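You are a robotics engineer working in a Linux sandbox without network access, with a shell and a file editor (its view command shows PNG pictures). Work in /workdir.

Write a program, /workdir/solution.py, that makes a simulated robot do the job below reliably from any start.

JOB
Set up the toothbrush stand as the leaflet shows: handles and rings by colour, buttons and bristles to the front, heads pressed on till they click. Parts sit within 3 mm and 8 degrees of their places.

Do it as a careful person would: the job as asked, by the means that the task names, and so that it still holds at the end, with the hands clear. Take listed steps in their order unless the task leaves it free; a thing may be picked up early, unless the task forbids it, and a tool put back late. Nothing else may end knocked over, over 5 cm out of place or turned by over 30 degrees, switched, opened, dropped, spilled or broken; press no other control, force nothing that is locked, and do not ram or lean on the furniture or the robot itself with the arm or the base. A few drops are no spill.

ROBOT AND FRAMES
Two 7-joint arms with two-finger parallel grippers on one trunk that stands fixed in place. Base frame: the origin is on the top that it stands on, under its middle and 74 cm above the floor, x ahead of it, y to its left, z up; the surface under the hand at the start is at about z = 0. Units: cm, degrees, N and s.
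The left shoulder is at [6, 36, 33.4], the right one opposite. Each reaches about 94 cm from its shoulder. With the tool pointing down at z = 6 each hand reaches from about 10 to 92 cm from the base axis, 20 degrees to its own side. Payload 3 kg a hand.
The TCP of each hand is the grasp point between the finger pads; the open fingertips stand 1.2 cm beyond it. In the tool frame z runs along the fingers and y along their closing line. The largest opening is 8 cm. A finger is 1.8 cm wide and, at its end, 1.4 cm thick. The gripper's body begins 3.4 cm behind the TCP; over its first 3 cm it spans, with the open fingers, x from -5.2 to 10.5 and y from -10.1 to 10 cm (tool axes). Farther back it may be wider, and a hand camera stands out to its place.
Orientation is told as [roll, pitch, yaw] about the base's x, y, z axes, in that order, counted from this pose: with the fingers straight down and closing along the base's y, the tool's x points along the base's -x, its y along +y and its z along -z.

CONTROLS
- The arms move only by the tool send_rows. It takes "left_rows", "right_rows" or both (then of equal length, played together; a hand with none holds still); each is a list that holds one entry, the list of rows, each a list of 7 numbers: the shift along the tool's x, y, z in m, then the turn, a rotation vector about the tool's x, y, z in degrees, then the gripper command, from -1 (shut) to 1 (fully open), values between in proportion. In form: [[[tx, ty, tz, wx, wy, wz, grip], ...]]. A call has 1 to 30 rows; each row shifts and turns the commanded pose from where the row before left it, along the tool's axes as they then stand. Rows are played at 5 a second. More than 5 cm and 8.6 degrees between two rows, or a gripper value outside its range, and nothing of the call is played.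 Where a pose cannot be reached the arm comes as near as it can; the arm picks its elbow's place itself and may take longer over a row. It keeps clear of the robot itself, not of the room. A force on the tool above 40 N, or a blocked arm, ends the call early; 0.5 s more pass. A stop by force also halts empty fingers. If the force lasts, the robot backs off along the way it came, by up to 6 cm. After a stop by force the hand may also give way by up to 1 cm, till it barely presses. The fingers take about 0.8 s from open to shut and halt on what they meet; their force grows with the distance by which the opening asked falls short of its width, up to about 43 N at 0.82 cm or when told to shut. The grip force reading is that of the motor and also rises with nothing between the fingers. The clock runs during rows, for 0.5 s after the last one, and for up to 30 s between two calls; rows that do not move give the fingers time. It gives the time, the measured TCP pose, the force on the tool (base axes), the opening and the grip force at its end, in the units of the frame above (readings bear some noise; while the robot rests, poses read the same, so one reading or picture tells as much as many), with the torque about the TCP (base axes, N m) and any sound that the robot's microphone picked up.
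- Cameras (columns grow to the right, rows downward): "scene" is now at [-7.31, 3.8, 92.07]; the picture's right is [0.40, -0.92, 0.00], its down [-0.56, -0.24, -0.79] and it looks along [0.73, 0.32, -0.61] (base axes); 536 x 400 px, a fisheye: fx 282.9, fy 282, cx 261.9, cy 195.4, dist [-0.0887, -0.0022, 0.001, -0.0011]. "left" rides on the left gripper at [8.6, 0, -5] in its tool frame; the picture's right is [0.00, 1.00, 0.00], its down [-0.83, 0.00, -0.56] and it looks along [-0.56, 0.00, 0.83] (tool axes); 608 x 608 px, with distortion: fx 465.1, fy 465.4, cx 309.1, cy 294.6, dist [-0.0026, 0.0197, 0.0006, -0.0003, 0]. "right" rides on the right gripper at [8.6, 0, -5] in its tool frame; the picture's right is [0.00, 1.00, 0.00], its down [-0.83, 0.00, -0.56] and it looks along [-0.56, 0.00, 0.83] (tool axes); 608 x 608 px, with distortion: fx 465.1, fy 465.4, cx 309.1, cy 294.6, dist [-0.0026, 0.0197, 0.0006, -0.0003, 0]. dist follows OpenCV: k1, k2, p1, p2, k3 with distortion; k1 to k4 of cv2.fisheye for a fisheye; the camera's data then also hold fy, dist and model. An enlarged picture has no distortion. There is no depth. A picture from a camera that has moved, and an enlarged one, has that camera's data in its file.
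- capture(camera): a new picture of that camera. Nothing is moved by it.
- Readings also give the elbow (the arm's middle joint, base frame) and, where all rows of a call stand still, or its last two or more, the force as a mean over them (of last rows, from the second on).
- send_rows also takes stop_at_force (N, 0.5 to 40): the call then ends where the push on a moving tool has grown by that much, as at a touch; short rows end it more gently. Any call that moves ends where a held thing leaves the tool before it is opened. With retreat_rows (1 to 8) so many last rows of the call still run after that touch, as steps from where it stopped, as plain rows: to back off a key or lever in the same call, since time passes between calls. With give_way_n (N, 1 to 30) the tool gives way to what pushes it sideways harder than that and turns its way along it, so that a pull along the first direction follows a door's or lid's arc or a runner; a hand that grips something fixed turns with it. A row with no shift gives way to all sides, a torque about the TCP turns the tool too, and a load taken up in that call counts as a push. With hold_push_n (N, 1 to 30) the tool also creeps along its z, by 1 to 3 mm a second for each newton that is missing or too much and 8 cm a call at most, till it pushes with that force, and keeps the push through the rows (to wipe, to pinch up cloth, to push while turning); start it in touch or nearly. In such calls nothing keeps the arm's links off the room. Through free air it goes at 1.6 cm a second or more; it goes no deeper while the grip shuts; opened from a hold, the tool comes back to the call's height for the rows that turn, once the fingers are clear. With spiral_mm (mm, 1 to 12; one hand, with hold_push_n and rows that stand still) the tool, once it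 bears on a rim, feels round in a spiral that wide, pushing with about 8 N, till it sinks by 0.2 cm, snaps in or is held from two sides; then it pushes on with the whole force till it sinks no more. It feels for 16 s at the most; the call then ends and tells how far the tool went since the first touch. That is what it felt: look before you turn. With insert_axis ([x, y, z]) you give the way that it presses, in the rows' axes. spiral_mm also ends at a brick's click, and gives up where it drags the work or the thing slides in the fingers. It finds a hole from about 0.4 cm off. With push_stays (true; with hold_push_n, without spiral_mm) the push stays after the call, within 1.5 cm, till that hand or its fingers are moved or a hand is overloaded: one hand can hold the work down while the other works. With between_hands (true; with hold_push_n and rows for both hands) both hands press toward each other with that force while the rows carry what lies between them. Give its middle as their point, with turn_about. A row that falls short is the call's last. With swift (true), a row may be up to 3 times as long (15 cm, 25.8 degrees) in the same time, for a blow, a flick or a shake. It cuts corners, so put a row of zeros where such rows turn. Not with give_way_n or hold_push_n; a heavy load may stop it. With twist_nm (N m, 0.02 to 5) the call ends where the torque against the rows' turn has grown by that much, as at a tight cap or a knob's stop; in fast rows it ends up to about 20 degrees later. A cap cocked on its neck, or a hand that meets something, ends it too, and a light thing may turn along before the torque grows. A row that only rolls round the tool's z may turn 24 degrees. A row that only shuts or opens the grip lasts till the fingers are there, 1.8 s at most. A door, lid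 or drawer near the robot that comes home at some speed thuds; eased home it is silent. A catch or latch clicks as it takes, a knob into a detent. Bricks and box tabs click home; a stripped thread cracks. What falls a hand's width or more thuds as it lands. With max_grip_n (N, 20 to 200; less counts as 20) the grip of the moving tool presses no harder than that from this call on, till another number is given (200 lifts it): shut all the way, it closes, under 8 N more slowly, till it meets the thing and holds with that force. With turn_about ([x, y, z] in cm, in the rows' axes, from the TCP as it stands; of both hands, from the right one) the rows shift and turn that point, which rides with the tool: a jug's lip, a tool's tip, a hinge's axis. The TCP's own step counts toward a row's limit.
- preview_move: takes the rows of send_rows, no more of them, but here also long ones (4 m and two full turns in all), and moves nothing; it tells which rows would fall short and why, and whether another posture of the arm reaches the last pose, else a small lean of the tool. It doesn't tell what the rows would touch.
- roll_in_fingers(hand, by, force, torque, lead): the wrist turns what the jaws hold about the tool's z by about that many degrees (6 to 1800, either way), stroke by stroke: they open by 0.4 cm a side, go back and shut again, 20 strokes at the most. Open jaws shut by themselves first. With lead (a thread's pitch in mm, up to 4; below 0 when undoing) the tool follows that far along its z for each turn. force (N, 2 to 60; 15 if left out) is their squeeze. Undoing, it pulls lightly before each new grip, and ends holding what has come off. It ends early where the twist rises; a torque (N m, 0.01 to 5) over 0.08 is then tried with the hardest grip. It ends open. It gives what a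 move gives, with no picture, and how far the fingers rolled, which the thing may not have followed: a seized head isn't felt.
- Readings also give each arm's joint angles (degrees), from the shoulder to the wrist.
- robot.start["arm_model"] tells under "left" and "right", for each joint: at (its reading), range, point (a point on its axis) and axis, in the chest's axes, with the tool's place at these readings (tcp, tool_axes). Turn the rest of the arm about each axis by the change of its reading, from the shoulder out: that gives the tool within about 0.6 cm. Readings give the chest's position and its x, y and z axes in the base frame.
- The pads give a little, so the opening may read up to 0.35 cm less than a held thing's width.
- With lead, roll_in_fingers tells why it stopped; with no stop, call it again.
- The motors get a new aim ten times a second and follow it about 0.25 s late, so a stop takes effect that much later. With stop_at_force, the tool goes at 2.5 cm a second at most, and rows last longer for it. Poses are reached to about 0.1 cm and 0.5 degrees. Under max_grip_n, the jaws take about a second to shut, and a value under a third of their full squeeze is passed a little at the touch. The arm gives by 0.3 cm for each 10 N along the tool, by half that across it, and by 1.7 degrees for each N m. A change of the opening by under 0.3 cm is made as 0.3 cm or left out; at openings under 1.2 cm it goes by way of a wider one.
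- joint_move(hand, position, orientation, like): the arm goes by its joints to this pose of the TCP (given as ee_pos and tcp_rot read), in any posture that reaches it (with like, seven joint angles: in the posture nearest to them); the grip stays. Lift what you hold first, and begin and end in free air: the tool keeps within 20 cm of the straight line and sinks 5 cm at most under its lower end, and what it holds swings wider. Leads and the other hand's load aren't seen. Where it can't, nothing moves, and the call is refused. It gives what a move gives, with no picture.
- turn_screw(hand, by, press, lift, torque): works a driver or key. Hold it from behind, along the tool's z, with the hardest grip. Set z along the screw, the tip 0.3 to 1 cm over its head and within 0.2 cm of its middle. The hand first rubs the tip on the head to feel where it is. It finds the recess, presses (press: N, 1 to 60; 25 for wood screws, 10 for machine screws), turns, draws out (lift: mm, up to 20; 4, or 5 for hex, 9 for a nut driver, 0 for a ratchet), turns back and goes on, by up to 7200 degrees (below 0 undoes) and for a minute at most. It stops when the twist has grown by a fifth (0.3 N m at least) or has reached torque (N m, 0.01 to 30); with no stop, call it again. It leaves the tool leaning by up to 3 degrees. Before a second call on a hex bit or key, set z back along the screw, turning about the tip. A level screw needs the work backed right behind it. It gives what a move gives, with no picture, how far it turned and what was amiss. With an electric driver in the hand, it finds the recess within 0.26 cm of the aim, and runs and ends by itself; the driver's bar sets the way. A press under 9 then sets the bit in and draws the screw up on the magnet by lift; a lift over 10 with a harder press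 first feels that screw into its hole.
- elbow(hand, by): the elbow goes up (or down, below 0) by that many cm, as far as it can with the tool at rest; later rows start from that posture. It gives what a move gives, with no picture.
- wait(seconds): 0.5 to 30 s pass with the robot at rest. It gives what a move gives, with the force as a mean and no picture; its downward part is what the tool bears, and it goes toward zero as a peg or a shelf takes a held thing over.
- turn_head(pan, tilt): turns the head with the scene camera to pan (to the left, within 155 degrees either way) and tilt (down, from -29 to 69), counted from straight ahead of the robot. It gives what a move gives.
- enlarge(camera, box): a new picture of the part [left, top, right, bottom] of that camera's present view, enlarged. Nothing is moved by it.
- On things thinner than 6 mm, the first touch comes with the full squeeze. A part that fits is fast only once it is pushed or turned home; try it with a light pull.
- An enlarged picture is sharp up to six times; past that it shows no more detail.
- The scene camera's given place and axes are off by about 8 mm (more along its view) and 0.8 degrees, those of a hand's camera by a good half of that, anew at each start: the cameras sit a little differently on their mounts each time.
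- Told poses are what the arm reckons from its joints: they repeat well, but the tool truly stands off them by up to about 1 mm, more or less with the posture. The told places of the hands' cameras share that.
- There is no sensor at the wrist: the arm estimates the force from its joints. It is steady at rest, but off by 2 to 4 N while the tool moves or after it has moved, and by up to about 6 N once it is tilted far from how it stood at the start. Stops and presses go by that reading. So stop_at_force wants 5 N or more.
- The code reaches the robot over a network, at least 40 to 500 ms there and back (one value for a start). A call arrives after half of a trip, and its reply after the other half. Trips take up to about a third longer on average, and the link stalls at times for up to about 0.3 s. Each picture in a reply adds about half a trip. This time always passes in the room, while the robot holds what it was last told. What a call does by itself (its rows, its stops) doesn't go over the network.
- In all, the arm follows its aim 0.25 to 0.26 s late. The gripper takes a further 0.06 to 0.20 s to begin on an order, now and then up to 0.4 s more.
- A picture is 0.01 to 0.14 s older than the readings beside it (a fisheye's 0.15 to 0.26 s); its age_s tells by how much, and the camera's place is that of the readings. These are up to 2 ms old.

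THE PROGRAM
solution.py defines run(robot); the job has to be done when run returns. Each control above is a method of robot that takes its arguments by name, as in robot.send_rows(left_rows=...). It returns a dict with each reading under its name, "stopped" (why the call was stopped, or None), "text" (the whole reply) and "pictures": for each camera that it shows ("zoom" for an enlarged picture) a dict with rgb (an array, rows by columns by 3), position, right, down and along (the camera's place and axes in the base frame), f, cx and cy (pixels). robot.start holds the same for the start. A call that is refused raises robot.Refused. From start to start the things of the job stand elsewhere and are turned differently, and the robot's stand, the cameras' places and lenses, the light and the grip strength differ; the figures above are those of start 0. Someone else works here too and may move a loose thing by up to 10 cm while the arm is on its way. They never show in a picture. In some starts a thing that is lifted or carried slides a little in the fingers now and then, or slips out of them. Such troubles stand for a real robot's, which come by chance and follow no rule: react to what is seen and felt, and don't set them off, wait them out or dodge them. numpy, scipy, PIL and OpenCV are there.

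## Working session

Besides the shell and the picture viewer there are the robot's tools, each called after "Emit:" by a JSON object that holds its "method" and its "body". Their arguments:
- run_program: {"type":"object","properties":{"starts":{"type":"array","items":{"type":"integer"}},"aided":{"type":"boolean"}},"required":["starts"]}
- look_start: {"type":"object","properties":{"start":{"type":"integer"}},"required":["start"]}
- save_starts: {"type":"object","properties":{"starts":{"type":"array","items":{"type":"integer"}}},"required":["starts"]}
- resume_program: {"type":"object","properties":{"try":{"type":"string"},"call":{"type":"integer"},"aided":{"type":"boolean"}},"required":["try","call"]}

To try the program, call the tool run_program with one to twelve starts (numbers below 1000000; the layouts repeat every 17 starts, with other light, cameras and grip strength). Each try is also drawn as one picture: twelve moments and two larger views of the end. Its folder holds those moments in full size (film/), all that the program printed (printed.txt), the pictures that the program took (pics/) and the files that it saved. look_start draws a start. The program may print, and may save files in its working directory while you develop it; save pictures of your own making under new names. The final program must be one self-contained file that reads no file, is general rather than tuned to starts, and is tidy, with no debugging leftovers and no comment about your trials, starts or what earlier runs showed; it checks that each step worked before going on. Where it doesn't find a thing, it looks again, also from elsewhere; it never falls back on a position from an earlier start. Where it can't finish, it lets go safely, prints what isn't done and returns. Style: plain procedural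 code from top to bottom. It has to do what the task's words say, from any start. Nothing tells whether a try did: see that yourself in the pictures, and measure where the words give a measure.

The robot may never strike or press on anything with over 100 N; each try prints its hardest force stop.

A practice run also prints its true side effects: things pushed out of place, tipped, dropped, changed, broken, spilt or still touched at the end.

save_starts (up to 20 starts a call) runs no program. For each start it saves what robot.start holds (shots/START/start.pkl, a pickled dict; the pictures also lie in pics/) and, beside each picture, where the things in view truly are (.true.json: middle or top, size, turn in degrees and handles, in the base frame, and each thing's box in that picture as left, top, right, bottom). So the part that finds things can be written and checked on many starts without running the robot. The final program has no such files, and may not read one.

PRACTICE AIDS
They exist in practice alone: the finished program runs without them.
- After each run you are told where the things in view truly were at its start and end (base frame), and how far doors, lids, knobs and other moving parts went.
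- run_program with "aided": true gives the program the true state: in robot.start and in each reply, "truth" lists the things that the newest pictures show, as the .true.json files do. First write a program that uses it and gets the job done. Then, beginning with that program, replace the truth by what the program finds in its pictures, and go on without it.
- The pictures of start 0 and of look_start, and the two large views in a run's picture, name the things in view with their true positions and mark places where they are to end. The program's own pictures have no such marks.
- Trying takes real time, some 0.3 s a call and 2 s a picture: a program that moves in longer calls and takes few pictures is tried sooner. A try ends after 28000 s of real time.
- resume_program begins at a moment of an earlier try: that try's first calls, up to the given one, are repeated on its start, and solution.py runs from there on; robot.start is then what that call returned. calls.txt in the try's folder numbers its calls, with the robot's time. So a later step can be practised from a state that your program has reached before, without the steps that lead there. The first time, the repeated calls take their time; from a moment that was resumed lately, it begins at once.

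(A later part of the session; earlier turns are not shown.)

```bash
cd /workdir && cat build.sh && wc -l src/*.py dev/*.py && cat src/a_maths.py src/b_shapes.py
```

```text
#!/bin/bash
# build.sh [dev files...]  -> solution.py
cd /workdir; cat src/*.py "$@" > solution.py; python -m py_compile solution.py && wc -l solution.py
   73 src/a_maths.py
  190 src/b_shapes.py
  224 src/c_vision.py
  113 src/d_find.py
  229 src/e_arms.py
  147 src/f_survey.py
  291 src/g_job.py
   32 dev/base.py
   40 dev/cal0.py
   26 dev/cal1.py
   32 dev/collect.py
   35 dev/exp1.py
   53 dev/exp2.py
   20 dev/geo.py
   10 dev/m180.py
   40 dev/meas.py
   12 dev/mont.py
   44 dev/off.py
   27 dev/rect.py
   41 dev/shapefit.py
   59 dev/trace.py
 1738 total
"""Sets up the toothbrush stand in the order of its leaflet.

Lengths are in cm and angles in degrees. A pose is a 4 x 4 matrix. The frame of
a part has its origin in the middle of its foot, z along its axis and x to its
front. The frame of the stand lies on its plate, with x to the side of the dots.
"""
import cv2
import numpy as np
from scipy.optimize import least_squares
from scipy.spatial.transform import Rotation

UP = np.array([0.0, 0.0, 1.0])


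# ------------------------------------------------------------------ poses

def frame(origin=(0, 0, 0), turn=(0, 0, 0)):
    """The pose with this origin and this rotation vector."""
    pose = np.eye(4)
    pose[:3, :3] = cv2.Rodrigues(np.radians(np.array(turn, float)))[0]
    pose[:3, 3] = origin
    return pose


def inverse(pose):
    return np.linalg.inv(pose)


def carry(pose, points):
    return np.asarray(points, float) @ pose[:3, :3].T + pose[:3, 3]


def moved(pose, by):
    return frame(by) @ pose


def rotation_of(pose):
    return Rotation.from_matrix(pose[:3, :3]).as_rotvec(degrees=True)


def heading(vector):
    return np.degrees(np.arctan2(vector[1], vector[0]))


def direction(angle):
    return np.array([np.cos(np.radians(angle)), np.sin(np.radians(angle)), 0.0])


def wrap(angle, period=360.0):
    return (angle + period / 2) % period - period / 2


def lean_of(pose):
    return np.degrees(np.arccos(np.clip(pose[2, 2], -1, 1)))


def length(vectors):
    return np.linalg.norm(vectors, axis=-1)


def unit(vectors):
    return vectors / np.maximum(length(vectors)[..., None], 1e-9)


def grid(*axes):
    return np.stack(np.meshgrid(*axes, indexing='ij'), -1).reshape(-1, len(axes)).astype(float)


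def span(half, step):
    count = int(round(half / step))
    return np.arange(-count, count + 1) * step


# ------------------------------------------------------------------ the kit

def circle(z, radius, centre=(0, 0)):
    """Points and tangents round a level circle."""
    angles = np.linspace(0, 2 * np.pi, int(np.clip(22 * radius, 14, 44)), endpoint=False)
    cos, sin = np.cos(angles), np.sin(angles)
    return np.c_[centre[0] + radius * cos, centre[1] + radius * sin, z + 0 * cos, -sin, cos, 0 * cos]


def line(start, end):
    """Points and tangents along a straight edge."""
    start, end = np.array(start, float), np.array(end, float)
    count = max(2, int(length(end - start) / 0.3))
    points = start + (np.arange(count)[:, None] + 0.5) / count * (end - start)
    return np.c_[points, np.tile(unit(end - start), (count, 1))]


def rectangle(z, half, centre=(0, 0)):
    corners = [(centre[0] + a * half[0], centre[1] + b * half[1], z)
               for a, b in ((1, 1), (-1, 1), (-1, -1), (1, -1))]
    return np.vstack([line(corners[i - 1], corners[i]) for i in range(4)])


def placed(pose, rows):
    """Rows of a point and a direction, carried by the pose."""
    return np.c_[carry(pose, rows[:, :3]), rows[:, 3:] @ pose[:3, :3].T]


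def turned(outline, circles=(), bands=(), faces=(), solid=None, pose=None):
    """A turned body: its outline of (z, radius), its round edges, its coloured bands and end faces."""
    outline = np.array(outline, float)
    sides = np.vstack([line((z0, r0, 0), (z1, r1, 0))
                       for (z0, r0), (z1, r1) in zip(outline, outline[1:]) if z1 - z0 > 0.25])
    angles = np.linspace(0, 2 * np.pi, 12, endpoint=False)
    outward = np.c_[np.cos(angles), np.sin(angles), 0 * angles]
    patches = []
    for low, high, colour in bands:
        for z in line((0, 0, low), (0, 0, high))[::3, 2]:
            patches.append((colour, np.c_[outward * np.interp(z, *outline.T) + z * UP, outward]))
    for z, radius, colour in faces:
        patches.append((colour, np.c_[outward * radius + z * UP, np.tile(UP if z else -UP, (12, 1))]))
    return dict(pose=np.eye(4) if pose is None else pose, patches=patches, outline=outline,
                solid=outline if solid is None else np.array(solid, float),
                sides=np.c_[sides[:, :2], sides[:, 4] / sides[:, 3]],
                edges=np.vstack([np.zeros((0, 6))] + [circle(*c) for c in circles]))


def shape(height, radius, bodies=(), edges=(), patches=(), box=None):
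    """The model of a thing. Edges are points with tangents, patches points with normals, discs points with radii."""
    edges, patches, discs = [np.zeros((0, 6))] + list(edges), list(patches), [np.zeros((0, 4))]
    if box is not None:
        discs.append(grid([0], (-1.3, 0, 1.3), np.linspace(0, height, 5), [0.9]))
    for body in bodies:
        heights, radii = body['outline'].T
        levels = np.union1d(heights, np.arange(heights[0], heights[-1], 1.5))
        discs.append(np.c_[carry(body['pose'], levels[:, None] * UP), np.interp(levels, heights, radii)])
        edges.append(placed(body['pose'], body['edges']))
        patches += [(colour, placed(body['pose'], rows)) for colour, rows in body['patches']]
    return dict(height=height, radius=radius, bodies=list(bodies), box=box,
                edges=np.vstack(edges), discs=np.vstack(discs),
                patches=np.vstack([np.zeros((0, 6))] + [rows for _, rows in patches]),
                colours=np.array([colour for colour, rows in patches for _ in rows]))


def facing_front(z):
    return frame((0, 0, z), (0, 90, 0))


def handle_marks():
    return [placed(facing_front(8.97), circle(1.42, 0.59)),
            line((1.38, -0.22, 3.7), (1.38, -0.22, 7.3)), line((1.38, 0.22, 3.7), (1.38, 0.22, 7.3))]


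def handle_shape(colour):
    body = turned([(0, 1.35), (11.2, 1.35), (11.21, 1.15), (12.4, 1.07), (12.41, 0.49), (13.2, 0.44),
                   (13.21, 0.2), (15, 0.18)],
                  circles=[(0.07, 1.34), (11.2, 1.33), (11.2, 1.15), (12.4, 1.0), (13.2, 0.4)],
                  bands=[(1.7, 11, colour)])
    return shape(15, 1.35, [body], edges=handle_marks())


def head_tufts():
    return [placed(facing_front(6.28) @ frame(turn=UP * angle), line((0.47, 0, 0.25), (0.47, 0, 0.9)))
            for angle in np.arange(22.5, 360, 45)]


def head_shape():
    stem = turned([(0, 0.72), (1.9, 0.71), (3.4, 0.5), (4.8, 0.33), (5.7, 0.33)], circles=[(0.04, 0.71)])
    disc = turned([(-0.37, 0.63), (0.2, 0.63), (0.21, 0.5), (0.9, 0.5)], circles=[(-0.37, 0.62), (0.9, 0.48)],
                  pose=facing_front(6.28))
    return shape(6.9, 0.7, [stem, disc], edges=head_tufts())


def ring_shape(colour):
    return shape(0.8, 1.0, [turned([(0, 1.0), (0.8, 1.0)], circles=[(0, 1.0), (0.8, 1.0), (0.8, 0.58)],
                                   bands=[(0.25, 0.85, colour)], faces=[(0.8, 0.8, colour), (0, 0.8, colour)])])


def floss_shape():
    sides = [np.c_[grid([0.8 * s], (-1.4, 0, 1.4), (0.7, 1.4, 3.9)), np.tile((s, 0, 0), (9, 1))] for s in (-1, 1)]
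    sides += [np.c_[grid([0], [2.1 * s], (0.8, 2.3, 3.8)), np.tile((0, s, 0), (3, 1))] for s in (-1, 1)]
    sides += [np.c_[grid([0], (-1.4, -0.5, 0.5, 1.4), [2.3 + 2.3 * s]), np.tile((0, 0, s), (4, 1))] for s in (-1, 1)]
    return shape(4.6, 2.2, patches=[('pink', rows) for rows in sides], box=np.array([0.79, 2.1, 2.3]))


COLOURS = ('red', 'green', 'blue')

# Middle on the plate, height of the rim, inner and outer radius (for the floss: half sizes).
SOCKETS = {
    'first cup': ((-3.6, -10.5), 0.8, 2.63, 2.90),
    'second cup': ((-3.6, -3.0), 0.8, 2.63, 2.90),
    'floss': ((-3.6, 10.8), 1.4, (0.97, 2.26), (1.19, 2.49)),
    'pump': ((-3.6, 4.2), 1.6, 1.96, 2.23),
    'pot': ((2.6, 11.5), 1.4, 1.71, 1.98),
    'timer': ((2.6, 6.4), 1.6, 1.21, 1.48),
    'red': ((2.6, -11.0), 2.4, 1.505, 1.77),
    'green': ((2.6, -5.0), 2.4, 1.505, 1.77),
    'blue': ((2.6, 1.0), 2.4, 1.505, 1.77),
}
PLATE_HALF = np.array([7.0, 14.5])
PLATE_HEIGHT = 1.4
TRAY_MIDDLE = np.array([5.5, 0.0])
TRAY_HALF = np.array([15.0, 39.0])
TRAY_HEIGHT = 0.9


def rim_edges(name):
    centre, z, *sizes = SOCKETS[name]
    return np.vstack([(rectangle if name == 'floss' else circle)(z, size, centre) for size in sizes])


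SHAPES = {
    'stand': shape(2.4, 15.0, edges=[rim_edges(name) for name in SOCKETS]),
    'cup': shape(8.5, 2.85, [turned(
        [(0, 2.45), (8.5, 2.85)], circles=[(0.08, 2.43), (8.46, 2.83), (8.48, 2.54)],
        bands=[(1, 8.4, 'teal')], faces=[(8.5, 2.0, 'teal'), (0, 1.6, 'teal')])]),
    'floss': floss_shape(),
    'pump': shape(13.6, 1.8, [turned(
        [(0, 1.82), (11.05, 1.81), (12.8, 1.57), (13.6, 1.13)],
        circles=[(0.2, 1.79), (2.1, 1.81), (2.95, 1.81), (9.5, 1.81), (10.52, 1.81), (11.03, 1.79), (13.6, 1.1)],
        bands=[(2.2, 2.9, 'purple'), (9.7, 10.4, 'purple'), (11.2, 13.4, 'purple')], faces=[(13.6, 0.6, 'purple')])]),
    'pot': shape(6.4, 1.6, [turned(
        [(0, 1.56), (5.2, 1.56), (5.21, 1.6), (6.4, 1.6)],
        circles=[(0.12, 1.54), (1.61, 1.57), (1.94, 1.57), (4.6, 1.57), (4.96, 1.57), (5.2, 1.6), (6.34, 1.59)],
        bands=[(0.4, 1.4, 'yellow'), (2.0, 3.2, 'yellow')], faces=[(0, 1.0, 'yellow')])]),
    'timer': shape(8.6, 1.05, [
        turned([(0, 1.05), (1.9, 1.05)], circles=[(0.05, 1.03), (1.88, 1.03)],
               bands=[(1.0, 1.9, 'orange')], faces=[(0, 0.6, 'orange')]),
        turned([(1.9, 0.7), (3.2, 0.68), (4.3, 0.1), (5.4, 0.68), (6.7, 0.7)]),
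        turned([(6.7, 1.01), (8.6, 1.03)], circles=[(6.7, 1.01), (8.56, 1.03)],
               bands=[(6.9, 8.5, 'orange')], faces=[(8.6, 0.6, 'orange')])]),
    'head': head_shape(),
    'cover': shape(10.0, 1.45, [turned(
        [(0, 1.45), (9.5, 1.44), (10, 1.33)], circles=[(0, 1.45), (9.52, 1.43), (10, 1.33)],
        solid=[(9.5, 1.42), (10, 1.33)])]),
    **{colour + ' handle': handle_shape(colour) for colour in COLOURS},
    **{colour + ' ring': ring_shape(colour) for colour in COLOURS},
}

# A handle's button and stripe, and a head's top, which tell where their fronts are.
FRONTS = {'handle': shape(15, 1.35, edges=handle_marks()),
          'head': shape(6.9, 0.7, SHAPES['head']['bodies'][1:], edges=head_tufts())}

# Hue, its tolerance, and the least saturation, in a picture where the plate has PLATE_TINT.
HUES = {
    'red': (4, 12, 0.36), 'orange': (25, 9, 0.58), 'yellow': (48, 11, 0.52), 'green': (122, 28, 0.24),
    'teal': (174, 18, 0.27), 'blue': (218, 15, 0.24), 'purple': (272, 26, 0.25), 'pink': (347, 15, 0.22),
}
PLATE_TINT = np.array([1.066, 1.016, 0.918])

# For each kind: heights at which it may be gripped (the best first), its width there, how far it
# slides into or onto its place, and the height of that place on the handle that carries it.
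KINDS = {
    'cup': dict(grips=(7.0, 7.6), width=5.65, entry=0.8),
    'floss': dict(grips=(3.6, 4.2), width=4.2, entry=1.4),
    'pump': dict(grips=(10.9,), width=3.6, entry=1.6),
    'pot': dict(grips=(5.3, 5.9), width=3.2, entry=1.4),
    'timer': dict(grips=(7.6, 8.1), width=2.1, entry=1.6),
    'handle': dict(grips=(11.85,), width=2.7, entry=2.4),
    'ring': dict(grips=(1.35,), width=2.0, entry=2.6, seat=12.4),
    'head': dict(grips=(3.9,), width=1.25, entry=1.8, seat=13.2),
    'cover': dict(grips=(8.4, 9.3), width=2.9, entry=8.9, seat=11.2),
}

# The leaflet's steps: the part's kind and the socket that it goes into or above.
STEPS = ([('cup', 'first cup'), ('cup', 'second cup')]
         + [(kind, kind) for kind in ('floss', 'pump', 'pot', 'timer')]
         + [(kind, colour) for kind in ('handle', 'ring', 'head', 'cover') for colour in COLOURS])
```

```bash
cd /workdir && cat src/c_vision.py src/d_find.py
```

```text
# ------------------------------------------------------------------ pictures

def make_view(picture, mount=None, balance=1.0, tool=None, opening=8.0):
    """A picture without distortion, with its edge directions; the fingers are masked out."""
    lens = np.array([[picture['f'], 0, picture['cx']], [0, picture.get('fy', picture['f']), picture['cy']], [0, 0, 1]])
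    rgb = np.asarray(picture['rgb'], np.float32)
    size = rgb.shape[1::-1]
    if 'dist' in picture:
        maps = cv2.initUndistortRectifyMap(lens, np.array(picture['dist'], float), None, lens, size, cv2.CV_32FC1)
        rgb = np.clip(cv2.remap(rgb, *maps, cv2.INTER_CUBIC, borderMode=cv2.BORDER_REPLICATE), 0, 255)
    told = np.eye(4)
    told[:3] = np.array([picture[key] for key in ('right', 'down', 'along', 'position')], float).T
    tone = cv2.GaussianBlur(rgb, (0, 0), 0.8) + 25
    view = dict(lens=lens, told=told, camera=told if mount is None else told @ mount, tone=tone, tints={},
                hsv=cv2.cvtColor(cv2.GaussianBlur(rgb, (0, 0), 1.2) * np.float32(balance) / 255, cv2.COLOR_RGB2HSV))
    clear = np.zeros(rgb.shape[:2], np.float32)
    clear[5:-5, 5:-5] = 1
    if tool is not None:
        for side in (-1, 1):
            corners = [(x, side * (opening / 2 + y), z) for x in (-1.0, 1.0)
                       for y, z in ((-0.08, 1.35), (1.6, 1.35), (-0.08, -0.7), (3.2, -1.8), (1.0, -3.4), (3.2, -3.4))]
            cv2.fillConvexPoly(clear, cv2.convexHull(project(view, carry(tool, corners)).astype(np.int32)), 0)
    dx, dy = (cv2.Sobel(np.log(tone), cv2.CV_32F, *order, scale=1 / 8) for order in ((1, 0), (0, 1)))
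    xx, yy, xy = (cv2.GaussianBlur(product.sum(2), (0, 0), 0.8) for product in (dx * dx, dy * dy, dx * dy))
    view['noise'] = float(np.sqrt(np.percentile(xx + yy, 35)))
    scale = clear / (xx + yy + (3 * view['noise']) ** 2 + 0.004 ** 2)
    view['flow'] = np.dstack([(xx - yy) * scale, 2 * xy * scale, clear])
    return view


def project(view, points):
    local = (points - view['camera'][:3, 3]) @ view['camera'][:3, :3]
    return pixels(view, local)


def pixels(view, local):
    lens = view['lens']
    return local[..., :2] / np.maximum(local[..., 2:], 0.5) * lens.diagonal()[:2] + lens[:2, 2]


def sample(image, places):
    """The picture's values at a 2-D array of pixel places; zero outside of it."""
    if not places.size:
        return np.zeros(places.shape[:2] + image.shape[2:], np.float32)
    return cv2.remap(image, np.clip(places, -9, 3000).astype(np.float32), None, cv2.INTER_LINEAR)


def tint(view, colour):
    """How well each pixel has this colour, from 0 to 1."""
    if colour not in view['tints']:
        hue, tolerance, saturation = HUES[colour]
        hsv = view['hsv']
        view['tints'][colour] = (np.clip((tolerance - abs(wrap(hsv[..., 0] - hue))) / 6 + 0.5, 0, 1)
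                                 * np.clip((hsv[..., 1] - saturation) / 0.12 + 0.5, 0, 1) * view['flow'][..., 2])
    return view['tints'][colour]


# ------------------------------------------------------------------ what a model looks like

def hidden(model, pose, points, eye):
    """Which of the points the model hides from the eye."""
    result = np.zeros(len(points), bool)
    if model['box'] is not None:
        into = inverse(pose @ frame(UP * model['box'][2]))
        start, ray = carry(into, points), carry(into, eye) - carry(into, points) + 1e-9
        ends = np.stack([(side * (model['box'] - 0.15) - start) / ray for side in (-1, 1)])
        result |= np.maximum(ends.min(0).max(1), 0) < ends.max(0).min(1)
    for body in model['bodies']:
        into = inverse(pose @ body['pose'])
        start, ray = carry(into, points), carry(into, eye) - carry(into, points) + 1e-9
        heights, radii = body['solid'].T
        square = (ray[:, :2] ** 2).sum(1)
        nearest = -(start[:, :2] * ray[:, :2]).sum(1) / square
        half = np.sqrt(np.maximum(nearest ** 2 - ((start[:, :2] ** 2).sum(1) - radii.max() ** 2) / square, 0))
        ends = (np.array([[heights[0] + 0.03], [heights[-1] - 0.06]]) - start[:, 2]) / ray[:, 2]
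        first = np.maximum(np.maximum(nearest - half, ends.min(0)), 0)
        last = np.minimum(np.minimum(nearest + half, ends.max(0)), 1)
        steps = first[:, None] + (last - first)[:, None] * np.linspace(0.04, 0.96, 10)
        along = start[:, None] + steps[..., None] * ray[:, None]
        inside = length(along[..., :2]) < np.interp(along[..., 2], heights, radii) - 0.05
        result |= (last > first) & inside.any(1)
    return result


def outline(model, eye):
    """Points and tangents of the model's outline, in its own frame, as seen from the eye."""
    rows = [model['edges']]
    for body in model['bodies']:
        x, y, z = carry(inverse(body['pose']), eye)
        height, radius, slope = body['sides'].T
        cosine = (radius + slope * (z - height)) / max(np.hypot(x, y), 1e-6)
        height, radius, slope, cosine = (values[abs(cosine) < 0.95] for values in (height, radius, slope, cosine))
        for side in (-1, 1):
            angle = np.arctan2(y, x) + side * np.arccos(cosine)
            outward = np.c_[np.cos(angle), np.sin(angle), 0 * angle]
            rows.append(placed(body['pose'], np.c_[outward * radius[:, None] + UP * height[:, None],
                                                   outward * slope[:, None] + UP]))
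    if model['box'] is not None:
        rounding = 0.3
        core, middle = model['box'] - rounding, UP * model['box'][2]
        for along in np.eye(3):
            first, second = np.roll(along, 1), np.roll(along, 2)
            for a, b in ((1, 1), (-1, 1), (-1, -1), (1, -1)):
                corner = middle + core * (a * first + b * second)
                normal = unit(np.cross(along, eye - corner))
                normal *= np.sign(normal @ (a * first + b * second))
                if min(a * normal @ first, b * normal @ second) >= 0:
                    rows.append(line(*(corner + rounding * normal + end * core * along for end in (-1, 1))))
    return np.vstack(rows)


def in_sight(model, pose, points, eye, others):
    seen = ~hidden(model, pose, points, eye)
    for other, other_pose in others:
        seen &= ~hidden(other, other_pose, points, eye)
    return seen


def visible_edges(view, model, pose, others=()):
    """The model's edge points that the view shows, and the edges' normals in the picture."""
    eye = view['camera'][:3, 3]
    rows = outline(model, carry(inverse(pose), eye))
    points, tangents = carry(pose, rows[:, :3]), rows[:, 3:] @ pose[:3, :3].T
    seen = in_sight(model, pose, points, eye, others)
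    points, tangents = points[seen], tangents[seen]
    along = unit(project(view, points + 0.01 * tangents) - project(view, points))
    return points, np.c_[-along[:, 1], along[:, 0]]


def visible_patches(view, model, pose, others=()):
    eye = view['camera'][:3, 3]
    points, normals = carry(pose, model['patches'][:, :3]), model['patches'][:, 3:] @ pose[:3, :3].T
    seen = ((unit(eye - points) * normals).sum(1) > 0.25) & in_sight(model, pose, points, eye, others)
    return points[seen], model['colours'][seen]


# ------------------------------------------------------------------ finding models in pictures

def changes_of(deltas, pivot):
    """Rigid motions from rows of a shift and a rotation vector, both in the pivot's frame."""
    motions = np.tile(np.eye(4), (len(deltas), 1, 1))
    motions[:, :3, :3] = Rotation.from_rotvec(deltas[:, 3:], degrees=True).as_matrix()
    motions[:, :3, 3] = deltas[:, :3]
    return pivot @ motions @ inverse(pivot)


def evidence(views, model, pose, changes, others=(), stride=1):
    """For each change of the pose: agreement of the edges, agreement of the colours, edge points in sight."""
    edge, edges, colour, colours = np.zeros((4, len(changes)))
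    for view in views:
        into = (inverse(view['camera']) @ changes).astype(np.float32)

        def places(points):
            return pixels(view, points.astype(np.float32) @ into[:, :3, :3].transpose(0, 2, 1) + into[:, None, :3, 3])

        points, normals = (rows[::stride] for rows in visible_edges(view, model, pose, others))
        flow = sample(view['flow'], places(points))
        edge += flow[..., 0] @ (normals[:, 0] ** 2 - normals[:, 1] ** 2) + flow[..., 1] @ (2 * normals.prod(1))
        edges += flow[..., 2].sum(1)
        points, names = (rows[::stride] for rows in visible_patches(view, model, pose, others))
        for name in set(names):
            where = places(points[names == name])
            colour += sample(tint(view, name), where).sum(1)
            colours += sample(view['flow'], where)[..., 2].sum(1)
    return edge / (edges + 12 / stride), (colour + 0.5) / (colours + 0.5), edges * stride


def rate(views, model, pose, changes=np.eye(4)[None], others=(), stride=1):
    edge, colour, _ = evidence(views, model, pose, changes, others, stride)
    return edge * np.clip(colour / 0.5, 0.1, 1)


def climb(views, model, pose, spread, pivot=None, others=(), rounds=5):
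    """Improves a pose by ever smaller random changes within the spread (shift and turn)."""
    random = np.random.default_rng(0)
    for scale in 0.6 ** np.arange(rounds):
        deltas = random.uniform(-1, 1, (400, 6)) * spread * scale
        deltas[0] = 0
        changes = changes_of(deltas, frame(pose[:3, 3]) if pivot is None else pivot)
        pose = changes[np.argmax(rate(views, model, pose, changes, others, stride=2))] @ pose
    return pose


def nearest_edges(view, places, normals, reach):
    """Distances along the normals to the picture's edges, and where there is one."""
    steps = np.arange(-reach - 1, reach + 1.01, 0.5)
    across = places[:, None] + steps[:, None] * normals[:, None]
    profile = sum(sample(view['tone'], across + k * normals[:, None, ::-1] * (1, -1)) for k in (-1.5, 0, 1.5))
    profile /= profile.mean(1, keepdims=True) + 1
    slope, steps = length(profile[:, 2:] - profile[:, :-2]), steps[1:-1]
    peaks = (slope[:, 1:-1] >= slope[:, :-2]) & (slope[:, 1:-1] > slope[:, 2:])
    merit = peaks * np.sqrt(slope[:, 1:-1]) * np.exp(-0.7 * (steps[1:-1] / reach) ** 2)
    best, rows = merit.argmax(1) + 1, np.arange(len(places))
    before, peak, after = (slope[rows, best + k] for k in (-1, 0, 1))
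    found = (merit.max(1) > 0) & (peak > 1.5 * view['noise'])
    found &= sample(view['flow'], across[:, [0, -1]])[..., 2].min(1) > 0.99
    return steps[best] + 0.25 * (before - after) / np.minimum(before - 2 * peak + after, -1e-6), found


def fit(views, model, pose, expected, sigma, pivot=None, others=()):
    """Fits the model's edges to the pictures. The pose is expected within sigma (shift and turn)."""
    pivot = frame(expected[:3, 3]) if pivot is None else pivot
    offset = inverse(pivot) @ pose @ inverse(expected) @ pivot
    delta = np.r_[offset[:3, 3], rotation_of(offset)]
    for reach in (4, 3, 2, 1.5):
        changes = changes_of(delta + np.r_[np.zeros((1, 6)), np.eye(6) * 0.01], pivot)
        pose = changes[0] @ expected
        slopes, gaps = [np.zeros((0, 6))], [np.zeros(0)]
        for view in views:
            points, normals = visible_edges(view, model, pose, others)
            if len(points):
                places = np.array([project(view, carry(change @ inverse(changes[0]), points)) for change in changes])
                distance, found = nearest_edges(view, places[0], normals, reach)
                slopes.append((((places[1:] - places[0]) * normals).sum(2).T / 0.01)[found])
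                gaps.append(distance[found])
        slopes, gaps, step = np.vstack(slopes), np.concatenate(gaps), np.zeros(6)
        for _ in range(6):
            weighted = slopes.T * 0.5 / (1 + ((gaps - slopes @ step) / (0.35 * reach)) ** 2)
            step = np.linalg.solve(weighted @ slopes + np.diag(1 / np.square(sigma)),
                                   weighted @ gaps - delta / np.square(sigma))
        delta = delta + step
    return changes_of(delta[None], pivot)[0] @ expected


def shifts_of(offsets):
    changes = np.tile(np.eye(4), (len(offsets), 1, 1))
    changes[:, :offsets.shape[1], 3] = offsets
    return changes


def pixel_size(view, point):
    return length(view['camera'][:3, 3] - point) / view['lens'][0, 0]


def find_stand(view, near, half):
    """The stand's pose within half of a point, from the rims of its round sockets, and its rating."""
    step = 2.0 * pixel_size(view, near)
    axis, margin = span(half + 13, step), int(13 / step)
    offsets = shifts_of(grid(axis, axis))
    slack = np.ones((2 * int(0.4 / step) + 1,) * 2, np.uint8)
    maps = []
    for name, (centre, z, inner, outer) in SOCKETS.items():
        if name != 'floss':
            rim = shape(z, outer, edges=[circle(z, inner)[::2], circle(z, outer)[1::2]])
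            found = np.concatenate([rate([view], rim, frame(near), part) for part in np.array_split(offsets, 8)])
            maps.append((centre, cv2.dilate(found.reshape(len(axis), -1).astype(np.float32), slack)))
    best, count = (-1, None), len(axis) - 2 * margin
    for yaw in range(0, 360, 2):
        total = 0
        for centre, found in maps:
            row, column = margin + np.round(carry(frame(turn=UP * yaw), (*centre, 0))[:2] / step).astype(int)
            total = total + found[row:row + count, column:column + count]
        total = cv2.blur(total, (3, 3))
        row, column = np.unravel_index(total.argmax(), total.shape)
        if total.max() > best[0]:
            best = total.max(), frame(near + (axis[margin + row], axis[margin + column], 0), UP * yaw)
    poses = []
    for height in span(1.2, 0.6):
        ray = view['camera'][:3, 3] - best[1][:3, 3]
        pose = climb([view], SHAPES['stand'], moved(best[1], ray / ray[2] * height), (0.4, 0.4, 0.3, 0, 0, 1.5))
        poses.append(fit([view], SHAPES['stand'], pose, pose, (1, 1, 1, 1, 1, 2)))
    ratings = [rate([view], SHAPES['stand'], pose)[0] for pose in poses]
    return poses[int(np.argmax(ratings))], max(ratings)


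def calibrate(views, poses):
    """The camera's true place on its mount, and the stand's pose, from the stand's pose in each view."""
    corners = np.array([(*centre, z) for centre, z, _, _ in SOCKETS.values()])
    seen = [project(view, carry(pose, corners)) for view, pose in zip(views, poses)]
    shown = [sample(view['flow'], places[None])[0, :, 2] for view, places in zip(views, seen)]

    def misses(values):
        mount, stand = frame(values[:3], values[3:6]), frame(values[6:9], UP * values[9])
        return np.concatenate([((pixels(view, carry(inverse(view['told'] @ mount) @ stand, corners)) - places)
                                * weight[:, None]).ravel() for view, places, weight in zip(views, seen, shown)])

    start = np.r_[np.zeros(6), poses[0][:3, 3], heading(poses[0][:3, 0])]
    values = least_squares(lambda v: np.r_[misses(v), v[:6] * 2], start, loss='soft_l1').x
    return frame(values[:3], values[3:6]), frame(values[6:9], UP * values[9]), float(np.std(misses(values)))


def sweep(views, model, attitudes, middles, half=2.0):
    """The best pose in each square round the middles, for each attitude: a list of (rating, pose), best first."""
    found = []
    rough = shifts_of(grid(span(half, 0.5), span(half, 0.5)))
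    for middle in middles:
        useful = [view for view in views if shows(view, middle + UP * 2)]
        if not useful:
            continue
        step = 2.2 * min(pixel_size(view, middle) for view in useful)
        for attitude in attitudes:
            pose = moved(attitude, middle)
            changes = shifts_of(grid(span(half, step), span(half, step)))
            if len(model['colours']):
                coloured = rough[evidence(useful, model, pose, rough, stride=3)[1] > 0.3, :2, 3]
                if not len(coloured):
                    continue
                changes = changes[(abs(changes[:, None, :2, 3] - coloured).max(2) < 0.5).any(1)]
            ratings = rate(useful, model, pose, changes, stride=3)
            found.append((ratings.max(), changes[ratings.argmax()] @ pose))
    return sorted(found, key=lambda entry: -entry[0])


def shows(view, point, margin=0):
    column, row = project(view, np.asarray(point, float))
    height, width = view['flow'].shape[:2]
    return margin < column < width - margin and margin < row < height - margin


def white_balance(views, stand):
    """The gains that give the stand's plate its usual tint."""
    points = carry(stand, grid([-0.1], (-8, -2, 2.5, 8.5), [0]))
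    colours = np.vstack([sample(view['tone'], project(view, points)[None])[0] - 25 for view in views])
    plate = np.median(colours[colours.min(1) > 0], axis=0)
    return PLATE_TINT * plate.mean() / plate


def locate(views, model, expected, tight, loose, pivot=None, others=()):
    """The model's pose and rating: within the tight spread of the expected pose, unless the loose one fits better."""
    results = []
    for spread, rounds in ((np.array(tight), 4), (np.array(loose), 7)):
        pose = climb(views, model, expected, 2 * spread, pivot, others, rounds)
        pose = fit(views, model, pose, expected, spread, pivot, others)
        results.append((pose, rate(views, model, pose, others=others)[0]))
    return results[int(results[1][1] > results[0][1] + 0.06)]


def find_front(views, kind, model, pose, others):
    """Turns the pose about its axis till the button or the bristles match; gives it with their rating."""
    others = others + [(model, pose)] * (kind == 'handle')
    for angles in (span(180, 4), span(3, 0.5)):
        poses = [pose @ frame(turn=UP * angle) for angle in angles]
        ratings = [rate(views, FRONTS[kind], each, others=others)[0] for each in poses]
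        pose = poses[int(np.argmax(ratings))]
    return pose, max(ratings)
```

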